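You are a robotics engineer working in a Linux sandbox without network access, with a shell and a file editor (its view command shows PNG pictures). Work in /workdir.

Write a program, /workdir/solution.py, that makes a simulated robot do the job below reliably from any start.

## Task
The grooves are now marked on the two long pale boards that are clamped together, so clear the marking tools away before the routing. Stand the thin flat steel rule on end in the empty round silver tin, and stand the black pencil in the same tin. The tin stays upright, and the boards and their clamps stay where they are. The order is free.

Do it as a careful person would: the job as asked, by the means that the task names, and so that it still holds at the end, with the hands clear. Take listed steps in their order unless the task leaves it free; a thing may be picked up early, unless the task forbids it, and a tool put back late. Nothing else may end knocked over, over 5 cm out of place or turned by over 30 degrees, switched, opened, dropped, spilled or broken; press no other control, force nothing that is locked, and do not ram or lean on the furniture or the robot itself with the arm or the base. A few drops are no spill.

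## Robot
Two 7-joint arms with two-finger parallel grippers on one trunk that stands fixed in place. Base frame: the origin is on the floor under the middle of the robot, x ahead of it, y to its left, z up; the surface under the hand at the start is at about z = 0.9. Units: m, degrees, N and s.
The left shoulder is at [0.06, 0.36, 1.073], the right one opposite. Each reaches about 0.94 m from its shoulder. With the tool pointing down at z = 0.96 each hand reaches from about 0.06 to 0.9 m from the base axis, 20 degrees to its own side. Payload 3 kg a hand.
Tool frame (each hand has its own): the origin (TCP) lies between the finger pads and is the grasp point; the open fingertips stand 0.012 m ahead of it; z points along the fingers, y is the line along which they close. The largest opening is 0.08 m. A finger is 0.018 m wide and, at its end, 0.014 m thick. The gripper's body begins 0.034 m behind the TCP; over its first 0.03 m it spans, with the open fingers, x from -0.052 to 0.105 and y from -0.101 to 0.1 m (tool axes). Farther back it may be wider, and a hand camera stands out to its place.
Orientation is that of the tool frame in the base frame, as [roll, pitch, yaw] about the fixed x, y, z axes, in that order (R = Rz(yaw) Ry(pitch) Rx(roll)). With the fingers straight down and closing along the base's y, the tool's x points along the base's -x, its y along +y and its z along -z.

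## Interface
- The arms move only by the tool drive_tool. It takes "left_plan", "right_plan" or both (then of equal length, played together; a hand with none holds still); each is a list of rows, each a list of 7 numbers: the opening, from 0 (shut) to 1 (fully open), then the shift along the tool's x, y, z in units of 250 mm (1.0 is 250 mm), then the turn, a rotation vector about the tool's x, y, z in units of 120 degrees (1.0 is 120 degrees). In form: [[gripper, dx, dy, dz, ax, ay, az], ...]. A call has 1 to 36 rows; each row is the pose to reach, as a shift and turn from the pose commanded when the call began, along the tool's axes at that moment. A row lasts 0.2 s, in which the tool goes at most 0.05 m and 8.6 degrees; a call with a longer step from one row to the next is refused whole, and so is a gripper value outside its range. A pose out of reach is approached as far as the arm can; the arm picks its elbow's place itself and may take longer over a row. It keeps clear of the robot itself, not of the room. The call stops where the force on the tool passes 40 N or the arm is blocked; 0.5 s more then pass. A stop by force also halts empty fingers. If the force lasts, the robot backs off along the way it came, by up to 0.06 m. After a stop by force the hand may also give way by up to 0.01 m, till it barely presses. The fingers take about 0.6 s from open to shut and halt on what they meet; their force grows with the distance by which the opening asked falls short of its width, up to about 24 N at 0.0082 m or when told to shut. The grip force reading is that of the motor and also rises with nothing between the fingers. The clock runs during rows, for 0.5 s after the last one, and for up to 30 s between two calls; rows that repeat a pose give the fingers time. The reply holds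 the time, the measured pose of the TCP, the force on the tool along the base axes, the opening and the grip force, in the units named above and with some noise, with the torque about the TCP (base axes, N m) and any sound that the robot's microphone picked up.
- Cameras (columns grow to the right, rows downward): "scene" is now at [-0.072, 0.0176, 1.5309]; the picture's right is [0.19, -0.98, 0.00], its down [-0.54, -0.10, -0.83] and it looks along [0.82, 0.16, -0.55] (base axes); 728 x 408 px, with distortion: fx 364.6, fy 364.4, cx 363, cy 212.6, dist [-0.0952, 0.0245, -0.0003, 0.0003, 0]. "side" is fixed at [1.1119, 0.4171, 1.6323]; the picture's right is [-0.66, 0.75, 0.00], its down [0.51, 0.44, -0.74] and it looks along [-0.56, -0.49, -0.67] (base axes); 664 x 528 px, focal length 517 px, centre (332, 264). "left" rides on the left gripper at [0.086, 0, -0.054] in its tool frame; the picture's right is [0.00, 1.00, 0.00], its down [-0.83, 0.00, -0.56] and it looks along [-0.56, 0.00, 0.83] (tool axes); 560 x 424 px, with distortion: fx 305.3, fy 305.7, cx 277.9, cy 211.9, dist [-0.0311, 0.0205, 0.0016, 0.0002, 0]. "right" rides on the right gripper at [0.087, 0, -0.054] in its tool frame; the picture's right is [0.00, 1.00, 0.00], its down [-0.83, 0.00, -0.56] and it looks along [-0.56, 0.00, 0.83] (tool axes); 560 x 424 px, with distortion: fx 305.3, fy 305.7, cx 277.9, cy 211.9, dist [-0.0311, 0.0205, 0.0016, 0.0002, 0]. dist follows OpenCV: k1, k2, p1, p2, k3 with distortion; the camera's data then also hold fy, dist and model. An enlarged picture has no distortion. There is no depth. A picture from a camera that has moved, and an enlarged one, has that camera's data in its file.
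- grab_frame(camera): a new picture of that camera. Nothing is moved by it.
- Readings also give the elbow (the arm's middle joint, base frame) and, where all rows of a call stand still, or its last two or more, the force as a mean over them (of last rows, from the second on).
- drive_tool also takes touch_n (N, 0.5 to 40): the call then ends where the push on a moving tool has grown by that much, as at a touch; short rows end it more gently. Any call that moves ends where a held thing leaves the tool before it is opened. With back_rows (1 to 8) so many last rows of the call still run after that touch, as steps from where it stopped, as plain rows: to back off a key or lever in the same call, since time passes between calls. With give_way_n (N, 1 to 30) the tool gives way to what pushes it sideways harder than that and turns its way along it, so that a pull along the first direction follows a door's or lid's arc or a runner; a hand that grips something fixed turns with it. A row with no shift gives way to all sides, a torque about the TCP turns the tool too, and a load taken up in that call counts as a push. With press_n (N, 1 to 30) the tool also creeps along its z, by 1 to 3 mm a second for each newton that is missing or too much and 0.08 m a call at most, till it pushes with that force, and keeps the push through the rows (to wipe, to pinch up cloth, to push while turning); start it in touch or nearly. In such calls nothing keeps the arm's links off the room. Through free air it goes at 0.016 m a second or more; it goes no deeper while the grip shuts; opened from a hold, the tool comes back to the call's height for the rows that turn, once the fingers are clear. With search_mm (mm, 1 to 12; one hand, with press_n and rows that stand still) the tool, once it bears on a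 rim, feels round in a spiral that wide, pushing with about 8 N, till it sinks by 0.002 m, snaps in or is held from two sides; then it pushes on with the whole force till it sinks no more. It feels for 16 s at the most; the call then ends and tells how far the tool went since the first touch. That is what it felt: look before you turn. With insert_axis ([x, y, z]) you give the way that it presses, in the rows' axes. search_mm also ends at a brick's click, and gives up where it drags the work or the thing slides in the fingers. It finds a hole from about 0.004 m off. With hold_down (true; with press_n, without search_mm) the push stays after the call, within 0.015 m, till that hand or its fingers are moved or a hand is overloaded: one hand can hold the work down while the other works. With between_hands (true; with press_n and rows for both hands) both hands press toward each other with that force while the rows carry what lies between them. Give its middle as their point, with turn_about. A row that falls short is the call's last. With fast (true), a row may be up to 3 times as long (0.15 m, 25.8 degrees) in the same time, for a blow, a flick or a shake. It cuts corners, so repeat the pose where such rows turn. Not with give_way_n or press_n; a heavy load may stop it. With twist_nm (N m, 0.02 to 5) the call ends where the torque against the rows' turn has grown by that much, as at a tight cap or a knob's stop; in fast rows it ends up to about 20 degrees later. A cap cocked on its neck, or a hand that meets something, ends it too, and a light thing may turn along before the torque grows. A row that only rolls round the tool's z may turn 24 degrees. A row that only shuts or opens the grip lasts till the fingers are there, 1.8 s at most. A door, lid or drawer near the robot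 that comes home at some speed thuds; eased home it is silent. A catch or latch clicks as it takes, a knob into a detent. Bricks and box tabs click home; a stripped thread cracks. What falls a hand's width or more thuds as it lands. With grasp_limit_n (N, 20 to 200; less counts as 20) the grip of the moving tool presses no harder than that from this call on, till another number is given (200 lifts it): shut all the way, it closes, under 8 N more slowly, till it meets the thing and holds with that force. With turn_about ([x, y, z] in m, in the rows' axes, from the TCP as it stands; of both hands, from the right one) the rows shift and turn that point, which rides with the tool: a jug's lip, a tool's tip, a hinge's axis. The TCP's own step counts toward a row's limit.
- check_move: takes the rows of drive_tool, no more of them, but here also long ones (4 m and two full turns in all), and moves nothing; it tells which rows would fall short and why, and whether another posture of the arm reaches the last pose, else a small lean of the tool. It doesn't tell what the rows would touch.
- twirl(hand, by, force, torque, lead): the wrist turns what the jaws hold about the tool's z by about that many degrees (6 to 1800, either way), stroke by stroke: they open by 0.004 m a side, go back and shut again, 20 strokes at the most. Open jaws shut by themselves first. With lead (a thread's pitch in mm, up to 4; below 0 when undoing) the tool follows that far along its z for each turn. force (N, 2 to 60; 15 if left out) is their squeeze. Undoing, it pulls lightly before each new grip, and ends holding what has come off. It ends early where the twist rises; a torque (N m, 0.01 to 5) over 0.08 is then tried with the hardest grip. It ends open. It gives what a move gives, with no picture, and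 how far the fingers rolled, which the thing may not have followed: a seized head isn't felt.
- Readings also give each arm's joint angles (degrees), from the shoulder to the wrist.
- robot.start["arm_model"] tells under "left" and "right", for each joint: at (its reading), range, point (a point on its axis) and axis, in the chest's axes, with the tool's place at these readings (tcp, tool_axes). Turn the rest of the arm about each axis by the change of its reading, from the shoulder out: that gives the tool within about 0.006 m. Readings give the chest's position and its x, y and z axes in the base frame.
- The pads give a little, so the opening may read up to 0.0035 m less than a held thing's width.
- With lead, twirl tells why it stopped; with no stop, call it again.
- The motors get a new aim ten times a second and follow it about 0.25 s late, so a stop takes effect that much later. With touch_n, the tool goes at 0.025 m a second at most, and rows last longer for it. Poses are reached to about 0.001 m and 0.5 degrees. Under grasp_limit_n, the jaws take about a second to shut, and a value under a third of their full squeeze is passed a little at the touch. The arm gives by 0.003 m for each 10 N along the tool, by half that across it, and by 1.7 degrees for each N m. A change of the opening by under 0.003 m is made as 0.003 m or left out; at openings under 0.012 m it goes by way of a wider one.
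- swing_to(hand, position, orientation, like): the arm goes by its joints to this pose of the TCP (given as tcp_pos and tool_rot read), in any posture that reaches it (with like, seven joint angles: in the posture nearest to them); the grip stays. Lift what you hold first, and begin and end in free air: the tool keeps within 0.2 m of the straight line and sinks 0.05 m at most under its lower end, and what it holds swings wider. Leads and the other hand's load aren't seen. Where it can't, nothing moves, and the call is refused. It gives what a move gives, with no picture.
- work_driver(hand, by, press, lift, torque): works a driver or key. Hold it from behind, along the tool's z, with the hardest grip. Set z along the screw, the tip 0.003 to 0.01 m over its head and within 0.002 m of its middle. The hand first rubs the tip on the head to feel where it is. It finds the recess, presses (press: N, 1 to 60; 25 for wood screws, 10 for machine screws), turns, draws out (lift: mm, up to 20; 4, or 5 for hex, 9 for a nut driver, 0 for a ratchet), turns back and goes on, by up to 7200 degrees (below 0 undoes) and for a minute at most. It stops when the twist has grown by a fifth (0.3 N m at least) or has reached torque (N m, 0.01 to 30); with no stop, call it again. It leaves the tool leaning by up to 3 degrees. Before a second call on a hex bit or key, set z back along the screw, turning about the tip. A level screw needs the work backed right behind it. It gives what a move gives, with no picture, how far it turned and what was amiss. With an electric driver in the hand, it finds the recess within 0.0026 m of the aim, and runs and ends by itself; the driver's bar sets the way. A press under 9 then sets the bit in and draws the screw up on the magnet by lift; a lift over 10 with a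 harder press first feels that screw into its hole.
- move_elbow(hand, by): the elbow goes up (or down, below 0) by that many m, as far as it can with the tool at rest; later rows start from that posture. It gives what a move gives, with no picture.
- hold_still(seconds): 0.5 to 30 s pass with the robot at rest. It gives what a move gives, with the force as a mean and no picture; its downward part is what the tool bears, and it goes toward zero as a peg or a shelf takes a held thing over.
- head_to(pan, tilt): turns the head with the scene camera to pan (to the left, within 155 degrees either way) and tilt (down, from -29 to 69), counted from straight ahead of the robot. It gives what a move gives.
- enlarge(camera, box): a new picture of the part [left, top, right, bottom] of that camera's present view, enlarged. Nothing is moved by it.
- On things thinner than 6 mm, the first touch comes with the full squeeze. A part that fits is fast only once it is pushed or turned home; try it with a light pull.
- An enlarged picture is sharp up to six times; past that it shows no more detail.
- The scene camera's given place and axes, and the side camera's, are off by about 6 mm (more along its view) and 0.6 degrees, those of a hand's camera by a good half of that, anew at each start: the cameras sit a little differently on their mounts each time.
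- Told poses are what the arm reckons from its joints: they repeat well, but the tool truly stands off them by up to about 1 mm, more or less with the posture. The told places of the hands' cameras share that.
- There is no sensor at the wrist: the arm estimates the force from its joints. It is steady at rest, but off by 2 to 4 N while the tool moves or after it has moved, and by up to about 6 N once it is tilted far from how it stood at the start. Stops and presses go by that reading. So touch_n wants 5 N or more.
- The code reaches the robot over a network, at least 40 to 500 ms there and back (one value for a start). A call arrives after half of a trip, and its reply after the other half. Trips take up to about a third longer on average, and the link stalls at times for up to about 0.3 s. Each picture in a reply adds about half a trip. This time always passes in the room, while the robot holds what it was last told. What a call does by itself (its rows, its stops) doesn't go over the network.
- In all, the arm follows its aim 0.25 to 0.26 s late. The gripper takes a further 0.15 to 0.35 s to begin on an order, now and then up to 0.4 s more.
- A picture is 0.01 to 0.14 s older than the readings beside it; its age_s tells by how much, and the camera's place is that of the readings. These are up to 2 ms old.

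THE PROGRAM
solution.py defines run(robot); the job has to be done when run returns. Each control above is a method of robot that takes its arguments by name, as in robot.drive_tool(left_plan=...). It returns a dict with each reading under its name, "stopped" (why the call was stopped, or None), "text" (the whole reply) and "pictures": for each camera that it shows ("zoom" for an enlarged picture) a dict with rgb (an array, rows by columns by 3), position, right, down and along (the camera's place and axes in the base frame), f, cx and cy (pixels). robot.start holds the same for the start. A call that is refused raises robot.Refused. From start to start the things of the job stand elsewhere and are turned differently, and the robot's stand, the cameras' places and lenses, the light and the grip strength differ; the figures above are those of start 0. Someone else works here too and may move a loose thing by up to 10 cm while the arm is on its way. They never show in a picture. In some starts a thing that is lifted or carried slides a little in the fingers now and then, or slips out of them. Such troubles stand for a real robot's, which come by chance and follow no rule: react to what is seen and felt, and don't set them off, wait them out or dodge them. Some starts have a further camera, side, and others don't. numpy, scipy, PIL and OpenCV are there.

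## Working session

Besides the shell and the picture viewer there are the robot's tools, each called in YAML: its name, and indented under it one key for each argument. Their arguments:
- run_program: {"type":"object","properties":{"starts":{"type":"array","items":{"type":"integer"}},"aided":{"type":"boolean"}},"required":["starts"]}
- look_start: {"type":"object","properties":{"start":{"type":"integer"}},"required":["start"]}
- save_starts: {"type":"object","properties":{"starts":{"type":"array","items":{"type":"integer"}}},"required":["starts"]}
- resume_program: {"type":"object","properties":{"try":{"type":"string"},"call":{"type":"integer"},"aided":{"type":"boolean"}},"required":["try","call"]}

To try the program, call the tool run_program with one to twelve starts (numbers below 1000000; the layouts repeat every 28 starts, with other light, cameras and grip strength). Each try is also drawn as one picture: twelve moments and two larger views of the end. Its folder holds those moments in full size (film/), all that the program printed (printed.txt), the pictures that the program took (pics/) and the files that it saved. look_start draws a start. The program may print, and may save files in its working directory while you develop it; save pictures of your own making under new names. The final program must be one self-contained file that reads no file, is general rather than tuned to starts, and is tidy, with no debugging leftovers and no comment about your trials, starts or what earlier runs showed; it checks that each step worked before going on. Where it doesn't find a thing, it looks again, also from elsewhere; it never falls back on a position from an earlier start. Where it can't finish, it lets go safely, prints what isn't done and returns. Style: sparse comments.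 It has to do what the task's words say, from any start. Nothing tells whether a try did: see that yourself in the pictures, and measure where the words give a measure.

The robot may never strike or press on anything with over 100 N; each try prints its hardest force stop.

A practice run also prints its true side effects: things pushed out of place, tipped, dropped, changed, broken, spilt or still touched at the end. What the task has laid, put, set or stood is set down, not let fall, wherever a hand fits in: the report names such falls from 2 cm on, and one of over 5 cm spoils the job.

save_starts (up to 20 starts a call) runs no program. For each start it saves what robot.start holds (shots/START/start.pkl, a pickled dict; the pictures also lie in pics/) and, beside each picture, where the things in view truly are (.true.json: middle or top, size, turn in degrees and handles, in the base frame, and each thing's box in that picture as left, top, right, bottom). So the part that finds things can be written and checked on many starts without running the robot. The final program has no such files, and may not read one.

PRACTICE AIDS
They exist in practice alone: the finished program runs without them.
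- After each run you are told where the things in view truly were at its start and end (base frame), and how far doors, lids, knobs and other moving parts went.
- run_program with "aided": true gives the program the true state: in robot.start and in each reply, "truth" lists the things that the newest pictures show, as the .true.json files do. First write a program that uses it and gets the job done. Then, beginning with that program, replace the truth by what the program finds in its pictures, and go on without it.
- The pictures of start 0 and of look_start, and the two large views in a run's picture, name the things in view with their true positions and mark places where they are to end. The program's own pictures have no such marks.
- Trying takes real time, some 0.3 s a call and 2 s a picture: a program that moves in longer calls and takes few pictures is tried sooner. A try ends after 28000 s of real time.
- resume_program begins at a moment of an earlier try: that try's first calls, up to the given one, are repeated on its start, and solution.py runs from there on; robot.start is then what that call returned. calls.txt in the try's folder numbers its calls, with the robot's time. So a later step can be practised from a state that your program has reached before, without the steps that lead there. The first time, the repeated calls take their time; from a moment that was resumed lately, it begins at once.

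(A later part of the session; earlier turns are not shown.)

```bash
cd /workdir && cat src/40_bench.py src/50_arm.py src/60_plan.py
```

```text
class Bench:
    """What stands on the bench, as upright boxes and discs."""

    # from, to along the boards; from, to across them; height. The origin is the seam's right end.
    FIXTURES = np.array([
        [0.0, 1.016, -BOARD_WIDTH, BOARD_WIDTH, 0.02],  # boards
        [-BAR_WIDTH, 0.0, -0.28, BOARD_WIDTH, 0.0195],  # clamp bar
        [-0.021, 0.062, BOARD_WIDTH, 0.084, 0.031],  # far jaw
        [0.008, 0.062, -0.11, -BOARD_WIDTH, 0.031],  # near jaw
        [-0.045, 0.01, -0.153, -0.082, 0.034],  # clamp body and release lever
        [-0.097, -0.045, -0.15, -0.066, 0.032],  # trigger and handle
        [0.94, 1.13, -0.28, 0.085, 0.034],  # left clamp
        [-0.26, -0.17, 0.168, 0.198, 0.027],  # bench dog
        [-0.9, -0.16, 0.23, 0.9, 0.06],  # case end and offcuts
        [-0.9, -0.215, 0.2, 0.9, 0.23],  # router and bottles
        [-0.9, -0.36, 0.09, 0.2, 0.03],  # sanding blocks
    ])

    def __init__(self, origin, along, front):
        self.origin, self.along, self.across = origin, along, np.cross(along, UP)
        self.front = front
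        self.tin = None
        self.standing = {}

    def point(self, along, across, z):
        return self.origin * [1, 1, 0] + np.multiply.outer(along, self.along) \
            + np.multiply.outer(across, self.across) + z * UP

    def shapes(self, points):
        """Each shape's top and its level distance from the points."""
        offset = points - self.origin
        a, b = offset @ self.along, offset @ self.across
        yield BENCH_TOP, np.maximum(self.front - points[..., 0], 0)
        for a0, a1, b0, b1, height in self.FIXTURES:
            yield BENCH_TOP + height, np.hypot(a - a.clip(a0, a1), b - b.clip(b0, b1))
        if self.tin is not None:
            r = np.linalg.norm((points - self.tin)[..., :2], axis=-1)
            yield TIN_RIM, np.abs(r - r.clip(TIN_BORE, TIN_RADIUS))
        for thing, lie in self.standing.items():
            for s in np.linspace(-0.5, 0.5, 13):
                c = lie.centre + s * thing.length * lie.axis
                r = np.linalg.norm((points - c)[..., :2], axis=-1)
                yield c[2] + 0.005, np.maximum(r - thing.width / 2, 0)

    def height(self, points, margin=0.0):
        top = np.zeros(points.shape[:-1])
        for z, distance in self.shapes(points):
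            top = np.where(distance <= margin, np.maximum(top, z), top)
        return top

    def clearance(self, points, above=0.0):
        """How far each point is from the nearest shape that rises over `above`."""
        room = np.full(points.shape[:-1], np.inf)
        for z, distance in self.shapes(points):
            if z > above:
                room = np.minimum(room, np.maximum(distance, points[..., 2] - z))
        return room

    def rest(self, thing, centre, yaw):
        """The thing at this place and yaw, as it would lie on whatever is under it."""
        s = np.linspace(-0.5, 0.5, 38) * thing.length
        top = np.maximum(self.height(centre + np.outer(s, heading(yaw))), BENCH_TOP)
        slopes = np.linspace(-0.8, 0.8, 161)
        middles = (top - np.outer(slopes, s)).max(1)
        best = (middles + 0.004 * np.abs(slopes)).argmin()
        return Lie(centre * [1, 1, 0] + (middles[best] + thing.thickness / 2) * UP,
                   unit(heading(yaw) + slopes[best] * UP))

    def ledges(self, thing, level):
        """Lies at this level with one end overhanging; each axis points in from its edge."""
        z, inside = level + thing.thickness / 2, thing.length / 2 - OVERHANG
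        if level < (BENCH_TOP + BOARD_TOP) / 2:
            return [Lie(np.array([self.front + inside, y, z]), heading(0.0)) for y in np.arange(-0.75, 0.8, 0.05)]
        return [Lie(self.point(inside - BAR_WIDTH, b, z), self.along) for b in (-0.01, 0.015)] \
            + [Lie(self.point(a, side * (BOARD_WIDTH - inside), z), -side * self.across)
               for a in np.arange(0.13, 0.86, 0.06) for side in (-1, 1)]

    def stops(self, lie):
        """Lies on the same top at which a sliding rule may change its course."""
        z = lie.centre[2]
        near = [lie.centre + 0.04 * heading(a) for a in range(0, 360, 45)]
        spots = self.point(*combinations(np.arange(-0.6, 0.9, 0.1), [0, *np.arange(-0.13, 0.4, 0.05)]), z)
        return [Lie(c, lie.axis) for c in near] \
            + [Lie(c, axis) for c in [lie.centre, *near, *spots] for axis in (self.along, self.across)
               if abs(self.height(c) - z) < 0.004]

    def stroke_costs(self, lies):
        """What it costs to slide the rule straight from each of the lies to each other."""
        level, cell, corner = lies[0].centre[2], 0.003, np.array([0.1, -1.0])
        grid = np.stack(np.meshgrid(np.arange(0.1, 1.1, cell), np.arange(-1, 1.1, cell), [level], indexing="ij"), -1)
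        top = self.height(grid[:, :, 0], cell / 2)
        free, borne, open_above = (ndimage.distance_transform_edt(mask) * cell - ndimage.distance_transform_edt(~mask) * cell
                                   for mask in (top < level + 0.002, np.abs(top - level) < 0.004, top < level + 0.04))

        def at(field, points):
            return ndimage.map_coordinates(field, np.moveaxis(points[..., :2] - corner, -1, 0) / cell,
                                           order=1, mode="nearest")

        def room(centre, yaw):
            line = np.multiply.outer(np.linspace(-1, 1, 11), heading(yaw))
            return np.min([at(free, centre + 0.069 * line).min(0) - 0.0115, at(borne, centre) - 0.008,
                           at(open_above, centre + 0.085 * line).min(0) - 0.025], 0)

        centres, yaws = np.array([lie.centre for lie in lies]), bearing(np.array([lie.axis for lie in lies]))
        rooms = room(centres, yaws)
        usable = np.flatnonzero((rooms > 0.004) | (np.arange(len(lies)) == 0))
        costs = np.full((len(lies), len(lies)), np.inf)
        s = np.linspace(0, 1, 25)[:, None]
        for i in usable:
            shift, turn = centres[usable] - centres[i], wrap(yaws[usable] - yaws[i], 180)
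            rooms_on_way = room(centres[i] + s[..., None] * shift, yaws[i] + s * turn)
            length = np.linalg.norm(shift, axis=1)
            clear = (rooms_on_way.min(0) > min(rooms[i] - 0.002, 0.003)) & (length < 0.34)
            tight = np.maximum(0.015 - rooms_on_way, 0).mean(0)
            costs[i, usable] = np.where(clear, 0.4 + 2 * length + np.abs(turn) / 300 + 60 * tight, np.inf)
        return costs


def fingertips(opening):
    inner = opening / 2
    return np.array([[x, side * y, z] for x in (-0.009, 0.0, 0.009) for side in (-1, 1) for y, z in (
        (inner, 0.012), (inner + 0.007, 0.012), (inner + 0.014, 0.012),
        (inner, 0.003), (inner + 0.015, 0.003), (inner + 0.02, -0.015))])


# Spheres (x, y, z, radius) in the tool frame: palm, sensor box, camera, flange.
HAND = np.array([[0, y, z, 0.02] for y in np.linspace(-0.085, 0.085, 9) for z in (-0.052, -0.09)]
                + [[-0.037, 0, -0.06, 0.022], [0.09, 0, -0.06, 0.022], [0.055, 0, -0.08, 0.012],
                   [0, 0, -0.13, 0.048], [0, 0, -0.21, 0.052],
                   [-0.05, 0.05, -0.125, 0.025], [-0.05, -0.05, -0.125, 0.025]])
LINK_RADII = np.array([0.062, 0.05, 0.05, 0.06, 0.06, 0.06, 0.08, 0.07, 0.1])
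BODY_RADII = np.concatenate([HAND[:, 3], LINK_RADII])


class Arm:
    def __init__(self, robot, name):
        self.robot, self.name = robot, name
        start = robot.start
        model = start["arm_model"][name]
        chest, axes = np.array(start["chest position"]), np.array(start["chest axes"]).T
        self.zero = np.radians(model["at"])
        self.low, self.high = np.radians(model["range"]).T + np.radians([[7], [-7]])
        self.low[3], self.high[3] = np.radians([34, 161])
        self.joints = np.array(model["point"]) @ axes.T + chest
        self.axes = unit(np.array(model["axis"]) @ axes.T)
        self.tcp = axes @ model["tcp"] + chest
        self.tool = Rotation.from_matrix(axes @ np.array(model["tool_axes"]).T).as_matrix()
        self.shoulder = self.joints[0]
        self.side = np.sign(self.shoulder[1])
        self.read(start)
        self.aim = self.p, self.R
        self.aim_opening = self.opening
        self.lens = self.R.T @ (start["pictures"][name]["position"] - self.p)
        self.lens_error = np.zeros(3)
        self.lens_error = lens_error(View(start["pictures"][name], self))
        self.grip = None

    def read(self, reply):
        self.p = np.array(reply[self.name + "_tcp_pos"])
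        self.R = Rotation.from_euler("xyz", reply[self.name + "_tool_rot"], degrees=True).as_matrix()
        self.q = np.radians(reply[self.name + "_joint angles"])
        self.opening = reply[self.name + "_opening"]

    def forward(self, q):
        """Tool places and axes, joint places and joint axes for postures (n, 7)."""
        R, t = np.tile(np.eye(3), (len(q), 1, 1)), np.zeros((len(q), 3))
        points, axes = [], []
        for point, axis, angle in zip(self.joints, self.axes, (q - self.zero).T[:, :, None, None]):
            points.append(R @ point + t)
            axes.append(R @ axis)
            K = np.cross(np.eye(3), axis)
            R = R @ (np.eye(3) + np.sin(angle) * K + (1 - np.cos(angle)) * (K @ K))
            t = points[-1] - R @ point
        return R @ self.tcp + t, R @ self.tool, np.stack(points, 1), np.stack(axes, 1)

    def strain(self, q):
        """How awkward each posture is, and the gradient of that."""
        weight, zone = np.array([0, 0, 1.0, 0, 0.25, 0, 0.05]), 0.35
        off = q - (self.low + self.high) / 2
        over = np.maximum(q - self.high + zone, 0) + np.minimum(q - self.low - zone, 0)
        return (weight * off ** 2 + 12 * over ** 2).sum(1), 2 * weight * off + 24 * over

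    def refine(self, q, p, R, rounds=40):
        """Postures near q that reach the poses, and their strain (infinite where none does)."""
        for left in range(rounds, -1, -1):
            tcp, tool, points, axes = self.forward(q)
            turn = Rotation.from_matrix(R @ tool.transpose(0, 2, 1)).as_rotvec()
            error = np.hstack([p - tcp, 0.25 * turn])
            miss = np.linalg.norm(error, axis=1, keepdims=True)
            strain, slope = self.strain(q)
            if not left:
                return q, np.where(miss[:, 0] < 0.001, strain, np.inf)
            J = np.concatenate([np.cross(axes, tcp[:, None] - points), 0.25 * axes], 2).transpose(0, 2, 1)
            ease = np.clip(-0.08 * slope, -0.1, 0.1) * (left > 6)
            wanted = error / np.maximum(miss / 0.1, 1) - (J @ ease[..., None])[..., 0]
            damped = J @ J.transpose(0, 2, 1) + 1e-4 * np.eye(6)
            step = ease + (J.transpose(0, 2, 1) @ np.linalg.solve(damped, wanted[..., None]))[..., 0]
            step /= np.maximum(np.abs(step).max(1, keepdims=True) / 0.35, 1)
            q = np.clip(q + step, self.low, self.high)

    def solve(self, p, R):
        """The easiest posture for each pose, and its strain."""
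        rolls = (-170, -60, 60)
        seeds = np.tile(np.radians([0.0, 0, 0, 100, 0, 70, 0]), (len(rolls), len(p), 1))
        seeds[..., 0] = np.radians(bearing(p - self.shoulder)) * self.axes[0, 2]
        seeds[..., 6] = np.radians(rolls)[:, None]
        q, strain = self.refine(seeds.reshape(-1, 7), np.tile(p, (len(rolls), 1)), np.tile(R, (len(rolls), 1, 1)))
        best = strain.reshape(len(rolls), -1).argmin(0) * len(p) + np.arange(len(p))
        return q[best], strain[best]

    def body(self, q):
        """Centres (n, m, 3) of the spheres with BODY_RADII that cover the hand and arm."""
        p, R, points, axes = self.forward(q)
        shoulder, elbow, wrist = points[:, 0], points[:, 3], points[:, 5]
        links = [wrist, wrist + 0.07 * axes[:, 5], wrist - 0.07 * axes[:, 5]]
        links += [wrist + s * (elbow - wrist) for s in (0.25, 0.5, 0.75, 1)] + [(elbow + shoulder) / 2, shoulder]
        return np.concatenate([place(HAND[:, :3], p, R), np.stack(links, 1)], 1)

    def is_at(self, q):
        p, R = (v[0] for v in self.forward(q[None])[:2])
        return np.abs(q - self.q).max() < 0.2 and np.linalg.norm(p - self.p) < 0.003 and np.abs(R - self.R).max() < 0.02

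    def follow(self, q, path, R):
        """The postures along a path with fixed tool axes."""
        return self.refine(np.tile(q, (len(path), 1)), path, np.tile(R, (len(path), 1, 1)), rounds=14)[0]

    def legs(self, start, end):
        """The swing between two postures, cut into parts that are nearly straight for the tool."""
        p = self.forward(np.linspace(start, end, 13))[0]
        stray = np.linalg.norm(p - np.linspace(p[0], p[-1], len(p)), axis=1).max()
        if stray < 0.13 and p[:, 2].min() > min(p[0, 2], p[-1, 2]) - 0.03:
            return [end]
        return self.legs(start, (start + end) / 2) + self.legs((start + end) / 2, end)

    def settle(self, reply, aim):
        self.read(reply)
        reached = np.linalg.norm(self.p - aim[0]) < 0.004 and not reply["stopped"]
        self.aim = aim if reached else (self.p, self.R)
        if self.grip and not self.holds(self.grip.thing):
            thing, self.grip = self.grip.thing, None
            raise Slipped(thing, self.p)
        return reached

    def holds(self, thing):
        return thing.width - 0.004 < self.opening < thing.width + 0.003

    def line(self, p, R=None, step=0.035, openings=None, **guards):
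        """Move the tool straight to a pose; tell whether it got there."""
        p0, R0 = self.aim
        R = R0 if R is None else R
        shift, turn = R0.T @ (p - p0), Rotation.from_matrix(R0.T @ R).as_rotvec(degrees=True)
        count = int(np.clip(np.ceil(max(np.linalg.norm(shift) / step, np.linalg.norm(turn) / 6)), 1, 36))
        openings = [self.aim_opening] * count if openings is None else openings
        rows = [[float(v) for v in (opening / FULL_OPENING, *(s * shift / 0.25), *(s * turn / 120))]
                for s, opening in zip(np.linspace(0, 1, len(openings) + 1)[1:], openings)]
        self.aim_opening = openings[-1]
        return self.settle(self.robot.drive_tool(**{self.name + "_plan": rows}, **guards), (p, R))

    def rise(self, height):
        self.line(self.p + height * UP, self.R, step=0.015)

    def set_opening(self, opening, rows=1):
        start = self.opening if rows > 1 else opening
        self.line(self.aim[0], openings=list(np.linspace(start, opening, rows + 1)[1:].clip(0, FULL_OPENING)))

    def open_wide(self):
        if self.opening < FULL_OPENING - 0.005:
            self.set_opening(FULL_OPENING)

    def swing(self, q):
        p, R = (v[0] for v in self.forward(q[None])[:2])
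        angles = Rotation.from_matrix(R).as_euler("xyz", degrees=True)
        try:
            reply = self.robot.swing_to(hand=self.name, position=p.tolist(), orientation=angles.tolist(),
                                        like=np.degrees(q).tolist())
        except self.robot.Refused:
            if np.abs(q - self.q).max() < 0.2:
                raise Retry(f"the {self.name} arm found no way") from None
< truncated lines 279-303 >
...ault=None)


class Planner:
    def __init__(self, bench, arms):
        self.bench, self.arms = bench, arms

    def other(self, arm):
        return self.arms[arm is self.arms[0]]

    def room(self, arm, q):
        return (self.bench.clearance(arm.body(q)) - BODY_RADII).min(1)

    def gap(self, arm, q, other_postures):
        """The least distance to the other arm, whichever of these postures it has."""
        ours, theirs = arm.body(q), self.other(arm).body(other_postures)
        gaps = cdist(ours.reshape(-1, 3), theirs.reshape(-1, 3)) - np.tile(BODY_RADII, len(theirs))
        return (gaps.min(1).reshape(len(q), -1) - BODY_RADII).min(1)

    def effort(self, arm, q):
        """A small cost for the way to each posture, and for the other arm's having to make way."""
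        return 0.1 * np.abs(q - arm.q).max(1) + 0.3 * (self.gap(arm, q, self.other(arm).q[None]) < 0.04)

    def travel_room(self, arm, q):
        points = fingertips(arm.opening)
        if arm.grip:
            points = np.concatenate([points, arm.grip.outline()])
        tips = self.bench.clearance(place(points, *arm.forward(q)[:2])).min(1)
        return np.min([tips, self.room(arm, q), self.gap(arm, q, self.other(arm).q[None])], 0)

    def route(self, arm, goal):
        """Postures to swing through, so that the arm and its load keep clear of everything, or None."""
        def raised(q, lift, pull):
            p, R = arm.forward(q[None])[:2]
            q, strain = arm.refine(q[None], p + lift * UP - pull * heading(bearing(p - arm.shoulder)), R, rounds=14)
            return q[0] if np.isfinite(strain[0]) else None

        def clear(start, end):
            room = self.travel_room(arm, np.linspace(start, end, 21))
            return room.min() > min(0.045, 0.8 * room[0], 0.8 * room[-1]) - 0.002 \
                and min(room[0], room[-1]) > least

        def exits(q):
            ups = [raised(q, *shift) for shift in ((0.06, 0), (0.12, 0), (0.1, 0.06), (0.19, 0), (0.19, 0.1))]
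            return [[q]] + [[q, up] for up in ups if up is not None and clear(q, up)]

        least = min(0.03, self.travel_room(arm, np.array([arm.q, goal])).min() - 0.005)
        pairs = sorted(product(enumerate(exits(arm.q)), enumerate(exits(goal))), key=lambda e: e[0][0] + e[1][0])
        for detour in (None, (0.1, 0.05), (0.15, 0.15), (0.25, 0.25)):
            for (_, out), (_, back) in pairs:
                middle = [raised((out[-1] + back[-1]) / 2, *detour)] if detour else []
                way = [out[-1], *middle, back[-1]]
                if all(q is not None for q in way) and all(map(clear, way, way[1:])):
                    way = out + middle + back[::-1]
                    return [q for leg in zip(way, way[1:]) for q in arm.legs(*leg)]
        return None

    def views(self, arm, target, distance, azimuths, elevations):
        """Postures in which the hand's camera sees the target clear of the fingers."""
        azimuth, elevation, roll = combinations(azimuths, elevations, range(0, 360, 45))
        e, r = np.radians(elevation)[:, None], np.radians(roll)[:, None]
        sight = -np.cos(e) * heading(azimuth) - np.sin(e) * UP
        level = heading(azimuth + 90)
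        R = tool_axes(np.cos(r) * level + np.sin(r) * np.cross(sight, level), sight, 22)
        lens = target - distance * sight
        q, strain = arm.solve(lens - R @ arm.lens, R)
        tips = self.bench.clearance(place(fingertips(FULL_OPENING), lens - R @ arm.lens, R)).min(1)
        cost = strain + crowding(np.minimum(tips, self.room(arm, q)), 0.08, 0.03) + self.effort(arm, q)
        return q, cost, lens, elevation

    def look(self, target, distance, side, elevations):
        """The best way to look at a place; `side` turns the view away from the usual one."""
        moves = []
        for arm in self.arms:
            if not arm.grip:
                q, cost, _, elevation = self.views(arm, target, distance, [bearing(arm.shoulder - target) + side], elevations)
                cost += np.abs(elevation - elevations[0]) / 25
                moves.append(Move(cost.min(), arm, q[cost.argmin()], None, None))
        return cheapest(moves)

    def watch(self, arm, busy, elevations):
        """The best way to watch the tin while the other arm passes through the busy postures."""
        target = self.bench.tin + 0.01 * UP
        azimuths = bearing(arm.shoulder - target) - arm.side * np.arange(-20, 90, 20)
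        q, cost, lens, elevation = self.views(arm, target, 0.37, azimuths, elevations)
        sight = np.linspace(target, lens, 12)
        body = self.other(arm).body(busy)
        hidden = cdist(sight.reshape(-1, 3), body.reshape(-1, 3)) - np.tile(BODY_RADII, len(body))
        cost += crowding(self.gap(arm, q, busy), 0.12, 0.04) + np.abs(elevation - elevations[0]) / 40 \
            + crowding(hidden.min(1).reshape(len(sight), -1).min(0), 0.05, -0.05)
        return cheapest([Move(cost.min(), arm, q[cost.argmin()], None, None)])

    def straight(self, arm, path, R):
        """The first posture and the cost of running through the places (k, n, 3) with fixed axes."""
        q, cost = arm.solve(path[-1], R)
        room = self.room(arm, q)
        for p in path[-2::-1]:
            q, strain = arm.refine(q, p, R, rounds=14)
            cost, room = np.maximum(cost, strain), np.minimum(room, self.room(arm, q))
        return q, cost + crowding(room, 0.025, 0.006)

    def stand(self, arm, grip, thorough=True):
        """The best way to stand the held thing in the tin, leaning a little toward a free part of the rim."""
        bench, thing = self.bench, grip.thing
        turn, lean_to, offset, aside = combinations(
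            range(-45, 46, 15) if thorough else (-25, 0, 25),
            range(0, 360, 45) if thing is PENCIL and thorough else (0, 180),
            (0.008, 0.001, 0.015) if thorough else (0.008,),
            (0, -0.008, 0.008) if bench.standing and thorough else (0,))
        facing = bearing(bench.tin - arm.shoulder) + turn
        outward = heading(facing + lean_to)
        up = unit(UP + outward * ((0.018 - offset) / (TIN_RIM - TIN_FLOOR))[:, None])
        foot = bench.tin * [1, 1, 0] + TIN_FLOOR * UP + offset[:, None] * outward \
            + aside[:, None] * np.cross(UP, outward)
        R = tool_axes(-up, heading(facing), grip.tilt)
        p = foot - R @ grip.at(grip.reach)
        path = entry(p, R)
        load = np.concatenate([grip.outline(), fingertips(thing.width), fingertips(thing.release)])
        places = np.concatenate([np.linspace(path[0], path[1], 5), path[2:]])
        room = np.min([bench.clearance(place(load, at, R), BENCH_TOP).min(1) for at in places], 0)
        cost = crowding(room, 0.013, -0.001) + 20 * np.abs(offset - 0.008) + 10 * np.abs(aside)
        if not bench.standing:
            cost += 0.7 * (outward @ heading(bearing(bench.tin))) ** 2 * (thing is PENCIL)
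        q, strain = self.straight(arm, path, R)
        cost += strain
        if arm.grip:
            cost += crowding(self.gap(arm, q, self.other(arm).q[None]), 0.06, -0.2) + 0.2 * np.abs(q - arm.q).max(1)
        best = cost.argmin()
        return Move(cost[best], arm, q[best], p[best], R[best], grip)

    def pinch_poses(self, thing, point, along, tilt):
        """Tool poses as deep over the points as the fingertips can go, and the depth that they have to spare."""
        R = tool_axes(along, -UP, tilt)
        openings = np.linspace(thing.width, thing.width + 0.022, 3)
        tips = place(np.concatenate([fingertips(opening) for opening in openings]), point, R)
        rise = np.maximum((self.bench.height(tips, 0.004) - tips[..., 2]).max(1), 0)
        return point + np.outer(rise, UP), R, point[:, 2] - tips[..., 2].min(1) - rise - thing.bite

    def picks(self, thing, lies):
        """For each lie, the best way to take the thing from it, or None."""
        index, end, inset, tilt = combinations(range(len(lies)), (-1, 1), thing.insets, thing.tilts)
        index = index.astype(int)
        along = np.array([lie.axis for lie in lies])[index] * end[:, None]
        point = np.array([lie.centre for lie in lies])[index] - along * (thing.length / 2 - inset)[:, None]
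        p, R, spare = self.pinch_poses(thing, point, along, tilt)
        deep = np.flatnonzero(spare >= 0)
        options = [[] for _ in lies]
        for arm in self.arms if len(deep) else ():
            postures, costs = self.straight(arm, np.array([p[deep] + HOVER * UP, p[deep]]), R[deep])
            costs += self.effort(arm, postures) + 100 * (p - point)[deep, 2] * (thing is RULE)
            standing = {}
            for i, q, cost in zip(deep, postures, costs):
                if np.isfinite(cost):
                    grip = Grip(thing, tilt[i], (point[i] - p[i]) @ R[i], thing.length - inset[i])
                    key = inset[i], tilt[i]
                    if key not in standing:
                        standing[key] = min(self.stand(arm, grip, thorough=False).cost, 20)
                    cost += standing[key] + 0.4 * thing.insets.index(key[0]) + 0.25 * thing.tilts.index(key[1])
                    options[index[i]].append(Move(cost, arm, q, p[i], R[i], grip))
        return [cheapest(moves) for moves in options]

    def lay(self, arm):
        """The best way to lay the held thing on the boards with the gripped end overhanging."""
        grip = replace(arm.grip, tilt=min(max(arm.grip.tilt, 10), 35))
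        droop = grip.reach * abs(np.sin(np.radians(arm.grip.tilt - grip.tilt)))
        ledges = self.bench.ledges(grip.thing, BOARD_TOP)
        R = tool_axes(np.array([lie.axis for lie in ledges]), -UP, grip.tilt)
        p = np.array([lie.centre for lie in ledges]) - R @ grip.at(grip.reach - grip.thing.length / 2)
        q, cost = self.straight(arm, np.array([p + (HOVER + droop) * UP, p]), R)
        tips = self.bench.clearance(place(fingertips(grip.thing.width + 0.016), p, R)).min(1)
        cost += 6 * np.abs(p[:, 1]) + crowding(tips, 0.005, -0.02)
        best = cost.argmin()
        return cheapest([Move(cost[best], arm, q[best], p[best], R[best], grip)])

    def press(self, start, goal):
        """The best way to slide the rule under the fingertips in one stroke; p and R hold both ends."""
        s = np.linspace(0, 1, 7)
        centres = np.linspace(start.centre, goal.centre, len(s))
        axes = heading(bearing(start.axis) + s * wrap(bearing(goal.axis) - bearing(start.axis), 180))
        moves = []
        for opening, offset in product((0.06, NARROW), (0, 0.015, -0.015, 0.028, -0.028, 0.046, -0.046)):
            points, span = centres + offset * axes, opening / 2 + 0.012
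            under = self.bench.height(np.array([points + span * axes, points - span * axes]))
            p, R = points + FINGER_LEAD * UP, tool_axes(np.cross(axes, UP), -UP, 0)
            if span + abs(offset) > RULE.length / 2 - 0.003 or under.min() < start.centre[2] - 0.004 \
                    or self.bench.clearance(place(fingertips(opening), p, R), start.centre[2]).min() < 0.003:
                continue
            for arm, R in product(self.arms, (R, R * [-1, -1, 1])):
                q, cost = arm.solve(p, R)
                if np.abs(np.diff(q, axis=0)).max() < 1.0:
                    hover, strain = arm.refine(q[:1], p[:1] + HOVER * UP, R[:1], rounds=14)
                    cost = max(cost.max(), strain[0]) + crowding(self.room(arm, q).min(), 0.02, 0.006) \
                        + self.effort(arm, hover)[0] + 20 * abs(offset) + (opening == NARROW)
                    moves.append(Move(cost, arm, hover[0], p[[0, -1]], R[[0, -1]], opening=opening))
            if cheapest(moves):
                break
        return cheapest(moves)

    def rake(self, lie):
        """The best way to draw the pencil sideways to where it can be gripped, and where it ends."""
        shifts = np.outer((-0.08, -0.045, 0.045, 0.08), heading(bearing(lie.axis) + 90))
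        goals = [Lie(lie.centre + shift, lie.axis) for shift in shifts]
        side, tilt, offset = combinations((-1, 1), (-30, -15, 0, 15, 30), (0, -0.015, 0.015))
        line = lie.centre + np.outer(np.linspace(-0.5, 0.5, 25), PENCIL.length * lie.axis)
        options = []
        for shift, goal, pick in zip(shifts, goals, self.picks(PENCIL, goals)):
            behind = -0.027 * unit(shift)
            under = self.bench.height(np.linspace(line + behind, line + shift, 12), 0.01)
            if pick is None or under.max() > lie.centre[2]:
                continue
            R = tool_axes(np.outer(side, unit(shift)), -UP, tilt)
            tips = fingertips(NARROW) @ R.transpose(0, 2, 1)
            start = lie.centre + behind + np.outer(offset, lie.axis) - FINGER_LEAD * R[..., 2]
            start[:, 2] = under.max() - tips[..., 2].min(1)
            end = start + shift - behind / 2
            for arm in self.arms:
                q, cost = self.straight(arm, np.array([start + HOVER * UP, start, end]), R)
                cost += pick.cost + np.abs(tilt) / 100 + 20 * np.abs(offset)
                i = cost.argmin()
                options.append((Move(cost[i], arm, q[i], np.array([start[i], end[i]]), R[[i, i]]), goal))
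        move, goal = min(options, key=lambda option: option[0].cost, default=(None, None))
        if move is None or not np.isfinite(move.cost):
            raise Retry("no way to get at the pencil")
        return move, goal

    def slide(self, lie):
        """The next stroke on the rule's best way to an edge where it can be gripped, and where it ends."""
        bench, level = self.bench, lie.centre[2] - RULE.thickness / 2
        ledges = bench.ledges(RULE, level)
        picks = self.picks(RULE, ledges)
        goals = [(ledge, pick.cost) for ledge, pick in zip(ledges, picks) if pick]
        lies = [lie] + [ledge for ledge, _ in goals] + bench.stops(lie)
        costs = bench.stroke_costs(lies)
        costs[1:len(goals) + 1] = np.inf
        strokes = {}
        for _ in range(60 if goals else 0):
            total, previous = dijkstra(costs, indices=0, return_predecessors=True)
            total = total[1:len(goals) + 1] + [cost for _, cost in goals]
            if not np.isfinite(total.min()):
                break
            way = [1 + total.argmin()]
            while way[0]:
                way.insert(0, previous[way[0]])
            for step in zip(way, way[1:]):
                if step not in strokes:
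                    strokes[step] = self.press(lies[step[0]], lies[step[1]])
                    costs[step] += strokes[step].cost / 4 if strokes[step] else np.inf
                    break
            else:
                return strokes[0, way[1]], lies[way[1]]
        raise Retry("no way to slide the rule to an edge")


def entry(p, R):
    """The places through which a thing enters the tin: beside it, over it and down in it."""
    over = p + (TIN_RIM - TIN_FLOOR + 0.025) * UP
    return np.array([over + 0.025 * UP - 0.06 * heading(bearing(R[..., 2])), over, p])
```

```bash
cd /workdir && cat src/70_job.py; cat dev_shadow.py; cat rep.sh build.sh
```

```text
STEEP, OBLIQUE, LOW = (88, 70, 55), (45, 35, 55), (30, 40)


class Job:
    def __init__(self, robot):
        self.robot = robot
        self.arms = [Arm(robot, "left"), Arm(robot, "right")]
        self.bench = self.plan = None
        self.tin_seen = False
        self.expected = {}
        self.awkward = set()
        self.done = set()

    def holder(self):
        return next((arm for arm in self.arms if arm.grip), None)

    def travel(self, arm, posture):
        if arm.is_at(posture):
            return
        route = self.plan.route(arm, posture) if self.plan else arm.legs(arm.q, posture)
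        if not route:
            raise Retry(f"no clear way for the {arm.name} arm")
        for q in route:
            arm.swing(q)

    def park(self, arm):
        p, R = np.array([[0.33, 0.56 * arm.side, 1.24]]), tool_axes(heading(180 + 20 * arm.side), -UP, 0)
        self.travel(arm, arm.solve(p, R[None])[0][0])

    def go(self, move):
        """Take up a move's posture; the other arm makes way if it has to."""
        other = self.plan.other(move.arm)
        if self.plan.gap(move.arm, move.posture[None], other.q[None])[0] < 0.04 \
                or not self.plan.route(move.arm, move.posture):
            self.park(other)
        self.travel(move.arm, move.posture)

    def hand_view(self, arm):
        return View(self.robot.grab_frame(camera=arm.name)["pictures"][arm.name], arm)

    def look(self, target, distance, side, elevations):
        """A hand camera's view of a place, or None where no hand gets one."""
        move = self.plan.look(target, distance, side, elevations)
        if move is None:
            return None
        self.go(move)
        move.arm.open_wide()
        return self.hand_view(move.arm)

    def head_views(self, target):
        """The head camera's enlarged view of a place, then its whole view."""
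        for arm in self.arms:
            self.park(arm)
        offset = target - self.robot.start["pictures"]["scene"]["position"]
        self.robot.head_to(pan=float(bearing(offset)), tilt=float(np.degrees(np.arcsin(-unit(offset)[2]))))
        whole = View(self.robot.grab_frame(camera="scene")["pictures"]["scene"])
        middle, half = whole.project(target), np.array([0.45, 0.25]) * whole.f
        yield View(self.robot.enlarge(camera="scene", box=[*(middle - half), *(middle + half)])["pictures"]["zoom"])
        yield whole

    def find_bench(self):
        for y in (-0.15, -0.4, 0.1):
            for view in self.head_views(np.array([0.5, y, BENCH_TOP])):
                rough = find_clamp(view)
                if rough is None:
                    continue
                self.plan = Planner(rough, self.arms)
                middle = rough.point(0.27, 0.25, BENCH_TOP)
                wide = next(self.head_views(middle))
                tin, pencil = find_tin(wide, middle, 0.7), find_lying(PENCIL, rough, wide, middle, 0.7)
                rough.tin = tin and tin.centre
                self.expected = {PENCIL: pencil and pencil.centre, RULE: rough.origin}
                for side, elevations in ((0, STEEP), (-90, STEEP[1:])):
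                    close = self.look(rough.point(0.03, -0.03, BOARD_TOP), 0.33, side, elevations)
                    self.bench = close and fit_boards(close, rough)
                    if self.bench:
                        self.bench.tin, self.plan.bench = rough.tin, self.bench
                        return
        raise Retry("the clamped boards are not in sight")

    def search(self, find, near, elevations):
        """Look for something near where it was, then from the head, then all over the bench."""
        def close_up(target):
            for side, heights in ((0, elevations), (80, OBLIQUE), (-80, OBLIQUE)):
                view = self.look(target, 0.3, side, heights)
                found = view and find(view, target, 0.13)
                if found and view.shows(found.centre + np.outer((-0.1, 0, 0.1), found.axis * [1, 1, 0])):
                    return found
                if found:
                    target = found.centre
                    view = self.look(target, 0.3, side, heights)
                    found = view and find(view, target, 0.04)
                    if found:
                        return found

        found = near is not None and close_up(near)
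        if found:
            return found
        middle = self.bench.point(0.27, 0.25, BENCH_TOP)
        for view in self.head_views(middle):
            rough = find(view, middle, 0.7)
            found = rough and close_up(rough.centre)
            if found:
                return found
        for b, a in product((0.25, -0.02, 0.45), (0.0, 0.3, 0.6)):
            view = self.look(self.bench.point(a, b, BENCH_TOP), 0.38, 0, elevations)
            rough = view and find(view, self.bench.point(a, b, BENCH_TOP), 0.3)
            found = rough and close_up(rough.centre)
            if found:
                return found

    def note_tin(self, centre):
        for lie in self.bench.standing.values():
            lie.centre = lie.centre + centre - self.bench.tin
        self.bench.tin, self.tin_seen = centre, True

    def locate_tin(self):
        found = self.search(find_tin, self.bench.tin, OBLIQUE)
        if not found:
            raise Retry("the tin is not in sight")
        self.note_tin(found.centre)

    def watch(self, watcher, busy, elevations=OBLIQUE):
        """Bring a free hand's camera to bear on the tin, clear of the other arm's busy postures."""
        move = self.plan.watch(watcher, busy, elevations)
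        if move is None:
            raise Retry(f"the {watcher.name} hand cannot get a view of the tin")
        self.go(move)
        watcher.open_wide()

    def tin_shift(self, view):
        """How far the tin is from where it was thought to be."""
        found = find_tin(view, self.bench.tin, 0.14)
        if not found:
            self.tin_seen = False
            return np.inf
        shift = np.linalg.norm(found.centre - self.bench.tin)
        self.note_tin(found.centre)
        return shift

    def check_hover(self, arm, thing, lie):
        """The thing's lie as seen from just above it; it must not have been moved."""
        score, seen = fit_lying(thing, self.hand_view(arm), lie, 0.04, 9)
        if score < 0.55 or np.linalg.norm(seen.centre - lie.centre) > 0.015 or seen.axis @ lie.axis < 0.992:
            raise Retry(f"the {thing.name} is no longer where it was")
        return seen

    def shift(self, thing, lie):
        """Slide the rule a stroke nearer to an edge, or draw the pencil to where it can be gripped."""
        move, goal = self.plan.slide(lie) if thing is RULE else self.plan.rake(lie)
        arm = move.arm
        self.go(move)
        arm.open_wide()
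        start = move.p[0] + self.check_hover(arm, thing, lie).centre - lie.centre
        arm.set_opening(move.opening)
        arm.line(start + 0.014 * UP, move.R[0], step=0.012)
        arm.line(start - 0.008 * UP, step=0.002, touch_n=6)
        if abs(arm.p[2] - start[2]) > 0.005:
            raise Retry(f"the fingertips did not come down where the {thing.name} lies")
        end = move.p[1] + (arm.p - move.p[1])[2] * UP
        self.expected[thing] = goal.centre
        if thing is RULE:
            arm.line(end, move.R[1], step=0.01, press_n=5)
        else:
            arm.rise(0.002)
            arm.line(end + 0.002 * UP, step=0.005, touch_n=10)
            arm.line(arm.p + 0.008 * unit(start - end))
        arm.rise(HOVER)

    def pick(self, move, lie):
        arm, watcher, thing = move.arm, self.plan.other(move.arm), move.grip.thing
        stand = self.plan.stand(arm, move.grip)
        busy = np.array([move.posture, *arm.follow(stand.posture, entry(stand.p, stand.R), stand.R)])
        self.watch(watcher, busy if np.isfinite(stand.cost) else busy[:1])
        self.go(move)
        arm.open_wide()
        if View.covers(watcher, self.bench.tin):
            self.tin_shift(self.hand_view(watcher))
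        if self.plan.room(arm, arm.follow(move.posture, move.p[None], move.R))[0] < 0.004:
            raise Retry("the tin is in the hand's way")
        seen = self.check_hover(arm, thing, lie)
        along = seen.axis * np.sign(seen.axis @ move.R[:, 0])
        point = seen.centre + along * (thing.length / 2 - move.grip.reach)
        p, R, spare = (v[0] for v in self.plan.pinch_poses(thing, point[None], along[None], np.array([move.grip.tilt])))
        self.awkward.add(thing)
        if spare < 0:
            raise Retry(f"the fingers do not fit round the {thing.name}")
        arm.set_opening(thing.width + 0.02)
        arm.line(p + 0.016 * UP, R, step=0.012)
        arm.line(p - 0.002 * UP, step=0.002, touch_n=6)
        if arm.p[2] - p[2] > 0.003:
            raise Retry(f"the fingers were held up above the {thing.name}")
        self.awkward.remove(thing)
        arm.line(arm.aim[0], openings=[0.0] * 4, grasp_limit_n=20)
        if not arm.holds(thing):
            raise Retry(f"the fingers missed the {thing.name}")
        arm.grip = replace(move.grip, pinch=(point - arm.p) @ arm.R * [1, 0, 1])
        arm.line(arm.aim[0] + HOVER * UP, step=0.012)

    def let_go(self, arm, opening):
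        arm.grip = None
        arm.set_opening(opening, rows=6)

    def lay(self, arm):
        """Lay the held thing down on the boards."""
        move, thing = self.plan.lay(arm), arm.grip.thing
        if move is None:
            raise Retry(f"no place to lay the {thing.name} down")
        self.go(move)
        arm.line(move.p - 0.015 * UP, step=0.002, touch_n=6)
        self.expected[thing] = arm.p + arm.R @ move.grip.at(move.grip.reach - thing.length / 2)
        self.let_go(arm, thing.width + 0.016)
        arm.rise(HOVER)

    def foot_shift(self, arm):
        """Look at the held thing; how far its far end is from where it was thought to be."""
        grip = measure_grip(self.hand_view(arm), arm.grip)
        if grip is None:
            return np.zeros(3)
        shift = arm.R @ (grip.at(grip.reach) - arm.grip.at(grip.reach))
        arm.grip = grip
        return shift

    def enter_tin(self, arm):
        """Dip the held thing's end into the tin, going by fresh looks at both; give the tool's place at the bottom."""
        watcher = self.plan.other(arm)
        for _ in range(5):
            self.foot_shift(arm)
            move = self.plan.stand(arm, arm.grip)
            if not np.isfinite(move.cost):
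                return None
            path = entry(move.p, move.R)
            postures = arm.follow(move.posture, path, move.R)
            if self.plan.gap(arm, postures, watcher.q[None]).min() < 0.04 or not View.covers(watcher, self.bench.tin):
                self.watch(watcher, np.array([arm.q, *postures]))
            self.go(move)
            arm.line(path[1], move.R, step=0.02)
            before = self.bench.tin
            if self.tin_shift(self.hand_view(watcher)) < 0.008:
                correction = (self.bench.tin - before - self.foot_shift(arm)) * [1, 1, 0]
                if np.linalg.norm(correction) < 0.008:
                    arm.line(path[1] + correction)
                    dipped = arm.line(path[1] + correction - 0.04 * UP, step=0.004, touch_n=6)
                    if dipped and self.tin_shift(self.hand_view(watcher)) + np.linalg.norm(self.foot_shift(arm)) < 0.008:
                        return move.p + correction
            arm.line(path[1], step=0.012)
            arm.line(path[0], step=0.02)
            if not self.tin_seen:
                self.park(arm)
                self.locate_tin()
        raise Retry(f"could not line the {arm.grip.thing.name} up with the tin")

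    def stand(self, arm):
        thing = arm.grip.thing
        bottom = self.enter_tin(arm)
        if bottom is None:
            self.lay(arm)
            raise Retry(f"the {arm.name} hand cannot stand the {thing.name} in the tin")
        for _ in range(2):
            arm.line(bottom - 0.02 * UP, step=0.003, touch_n=6)
            if arm.p[2] - bottom[2] < 0.018:
                break
        if arm.p[2] - bottom[2] > 0.04:
            arm.line(entry(bottom, arm.R)[1], step=0.012)
            raise Retry(f"the {thing.name} did not go down into the tin")
        grip, back = arm.grip, -heading(bearing(arm.R[:, 2]))
        self.bench.standing[thing] = Lie(arm.p + arm.R @ grip.at(grip.reach - thing.length / 2),
                                         arm.R @ (grip.at(0) - grip.at(1)))
        self.expected[thing] = None
        self.let_go(arm, thing.release)
        arm.line(arm.p + 0.07 * back + 0.015 * UP, step=0.012)
        arm.line(arm.aim[0] + 0.05 * back + 0.06 * UP)

    def check_tin(self):
        """See from two sides which things stand in the tin, and how."""
        meant = set(self.bench.standing)
        for elevations in (OBLIQUE, LOW):
            for arm in sorted(self.arms, key=lambda arm: View.covers(arm, self.bench.tin)):
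                if elevations is LOW or not View.covers(arm, self.bench.tin):
                    self.watch(arm, self.plan.other(arm).q[None], elevations)
            views = [self.hand_view(arm) for arm in self.arms]
            if min(map(self.tin_shift, views)) == np.inf:
                raise Retry("the tin is no longer where it was")
            found = {thing: find_standing(thing, views, self.bench.tin) for thing in (PENCIL, RULE) if thing in meant}
            self.done = {thing for thing, lie in found.items() if lie}
            if self.done == meant:
                break
        self.bench.standing = {thing: found[thing] for thing in self.done}

    def advance(self, thing):
        """Take the next step toward having the thing stand in the tin."""
        if not self.bench:
            return self.find_bench()
        if self.holder():
            return self.stand(self.holder())
        if not self.tin_seen:
            return self.locate_tin()
        if set(self.bench.standing) != self.done:
            return self.check_tin()
        lie = self.search(lambda *where: find_lying(thing, self.bench, *where), self.expected.get(thing), STEEP)
        self.expected[thing] = lie and lie.centre
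        if not lie:
            self.bench.standing[thing] = Lie(self.bench.tin, UP)
            raise Retry(f"the {thing.name} lies nowhere in sight")
        move = None if thing in self.awkward else self.plan.picks(thing, [lie])[0]
        self.awkward.discard(thing)
        if move:
            self.pick(move, lie)
        else:
            self.shift(thing, lie)

    def attempt(self, step, *arguments):
        """Run a step; if it fails, lift the empty hands clear and tell so."""
        try:
            step(*arguments)
            return True
        except (Retry, self.robot.Refused) as trouble:
            print("Setback:", trouble)
            if isinstance(trouble, Slipped):
                self.expected[trouble.thing] = trouble.where * [1, 1, 0] + BENCH_TOP * UP
                if np.linalg.norm((trouble.where - self.bench.tin)[:2]) < 0.05:
                    self.bench.standing[trouble.thing] = Lie(self.bench.tin, UP)
        for arm in self.arms:
            if not arm.grip and arm.p[2] < BOARD_TOP + 0.04:
                arm.set_opening(max(arm.opening, NARROW))
                arm.rise(HOVER)
        return False

    def work(self):
        setbacks = {PENCIL: 0, RULE: 0}
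        for _ in range(60):
            left = [thing for thing in setbacks if thing not in self.done and setbacks[thing] < 8]
            if not left:
                break
            holder = self.holder()
            thing = holder.grip.thing if holder else left[0]
            if thing not in left:
                self.attempt(self.lay, holder)
            elif not self.attempt(self.advance, thing):
                setbacks[thing] += 1
        if self.holder():
            self.attempt(self.lay, self.holder())
        for arm in self.arms:
            self.attempt(self.park, arm)
        for thing in setbacks:
            print(f"The {thing.name} stands in the tin." if thing in self.done
                  else f"Not done: the {thing.name} is not seen standing in the tin.")


def run(robot):
    Job(robot).work()


# ---- practice only ----
import pickle, time, builtins
DBG = {}
TRACE = open('trace.txt', 'w')
def print(*a):
    builtins.print(*a, file=TRACE, flush=True)
    if not str(a[0]).startswith(('#', ' ')): builtins.print(*a)
_run = run
LOG = []
class Spy:
    def __init__(s, robot):
        s.robot = robot; s.start = robot.start; s.Refused = robot.Refused; s.n = 0; s.state = dict(robot.start); s.T = {}
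    def __getattr__(s, name):
        def call(**kw):
            try: r = getattr(s.robot, name)(**kw)
            except s.Refused as e:
                print('#refused', name, str(e)[:150]); raise
            s.n += 1
            s.state.update({k: v for k, v in r.items() if k not in ('pictures', 'truth')})
            for cam, pic in (r.get('pictures') or {}).items():
                pic['truth'] = {t['name']: t for t in r.get('truth') or []}; pic['n'] = s.n; pic['cam'] = kw.get('camera')
                pic['state'] = {k: v for k, v in s.state.items() if k.startswith(('left', 'right'))}
            if name in ('drive_tool', 'swing_to'):
                h = kw.get('hand') or ('left' if 'left_plan' in kw else 'right')
                extra = [l for l in r['text'].split('\n') if not l.startswith(('t:', 'left', 'right', 'chest', 'head'))]
                dq = np.abs(np.array(kw['like']) - r[h + '_joint angles']).max() if 'like' in kw else 0
                print(f"#{s.n} t{r['t']} {name[:5]} {h[0]}", r[h + '_tcp_pos'], 'o', r[h + '_opening'], 'F', r[h + '_wrist_force'], 'q', [round(v) for v in r[h + '_joint angles']], f'dq {dq:.0f}' if dq > 2 else '', {k: v for k, v in kw.items() if k.endswith('_n')} or '', (r['stopped'] or '')[:90], str(extra)[:100] if extra and not r['stopped'] else '')
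            return r
        return call
NAMES = {PENCIL: 'black pencil', RULE: 'steel rule'}
def mm(v): return '[' + ' '.join(f'{1000 * x:.0f}' for x in np.ravel(v)) + ']'
def keep(kind, view, **kw):
    LOG.append(dict(kind=kind, picture=view.picture, hand=view.arm and view.arm.name, lens=view.arm and view.arm.lens_error, **kw))
    return f"  {view.picture.get('n')} {view.arm.name[0] if view.arm else 'h'} {kind}"
def true(view, name): return view.picture.get('truth', {}).get(name)
def err(t, lie, full=True):
    if not t: return ''
    if not lie: return f"TRUE {t['centre']} {t['yaw']} {t['tilt']}"
    d = lie.centre - t['centre']; big = ' BIG' if np.linalg.norm(d[:2]) > 0.008 else ''
    return f"err {mm(d if full else d[:2])}" + (f" {wrap(bearing(lie.axis) - t['yaw'], 180):.1f} tilt {t['tilt']}" if full else '') + big
_clamp, _boards, _tin, _lying, _grip, _standing, _fit = find_clamp, fit_boards, find_tin, find_lying, measure_grip, find_standing, fit_lying
def find_clamp(view):
    r = _clamp(view); print(keep('clamp', view), f"{DBG['clamp']:.2f}", r and mm(r.origin)); return r
def fit_boards(view, rough):
    r = _boards(view, rough); print(keep('boards', view), np.round(DBG['boards'], 2), r and (mm(r.origin), round(float(bearing(r.along)), 1), round(float(r.front), 3))); return r
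def find_tin(view, near, radius):
    r = _tin(view, near, radius)
    print(keep('tin', view, near=near, radius=radius), [round(float(f[0]), 2) for f in DBG['tin'][:2]], r and mm(r.centre), err(true(view, 'brush tin'), r, False)); return r
def find_lying(thing, bench, view, near, radius):
    r = _lying(thing, bench, view, near, radius)
    print(keep(thing.name, view, near=near, radius=radius), radius, [round(float(f[0]), 2) for f in DBG['lying'][:5:2]], r and (mm(r.centre), round(float(bearing(r.axis)))), err(true(view, NAMES[thing]), r)); return r
def fit_lying(thing, view, lie, reach, turn):
    r = _fit(thing, view, lie, reach, turn)
    if reach == 0.04: print(keep(thing.name, view, near=lie.centre, radius=0.02, axis=lie.axis), 'hover', f'{r[0]:.2f}', mm(r[1].centre - lie.centre), err(true(view, NAMES[thing]), r[1]))
    return r
def measure_grip(view, grip):
    r = _grip(view, grip); t = true(view, NAMES[grip.thing]); x = ''
    if t: c = (t['centre'] - view.p) @ view.R - grip.pinch; x = f"true {np.degrees(np.arctan2(c[2], c[0])):.1f} slid {1000 * (np.linalg.norm(c) + grip.thing.length / 2 - grip.reach):.0f}"
    print(keep('grip', view, thing=grip.thing.name, tilt=grip.tilt, pinch=grip.pinch, reach=grip.reach), grip.thing.name, f"{grip.tilt:.1f} ->", r and round(float(r.tilt), 1), np.round(DBG['grip'][:2], 2), x); return r
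def find_standing(thing, views, tin):
    r = _standing(thing, views, tin); s, l = DBG['standing']
    t = true(views[0], NAMES[thing]) or true(views[1], NAMES[thing])
    print(keep('standing', views[0], thing=thing.name, tin=tin, second=dict(picture=views[1].picture, hand=views[1].arm.name, lens=views[1].arm.lens_error)), thing.name, f'{s:.3f}', bool(r), mm(l.centre - tin), f'lean {np.degrees(np.arccos(l.axis[2])):.0f} to {bearing(l.axis):.0f}', t and (mm(t['centre'] - tin), t['tilt'], t['yaw']) or ''); return r
def run(robot):
    t0 = time.process_time()
    spy = Spy(robot)
    try: _run(spy)
    finally:
        pickle.dump(LOG, open('log.pkl', 'wb')); print(f" calls {spy.n} t {spy.state['t']} cpu {time.process_time() - t0:.0f}")
#!/bin/bash
# short report of the runs given (or the last one)
cd /workdir; for d in ${@:-$(ls -d runs/* | tail -1)}; do echo "== $d"; grep -v '^#' $d/trace.txt | cut -c1-200; grep '^#' $d/trace.txt | grep -i 'stop\|left the\|short' | grep -v 'changed by as much' | cut -c1-260; done
#!/bin/bash
cd /workdir; cat src/*.py $1 > solution.py; python -m py_compile solution.py
```

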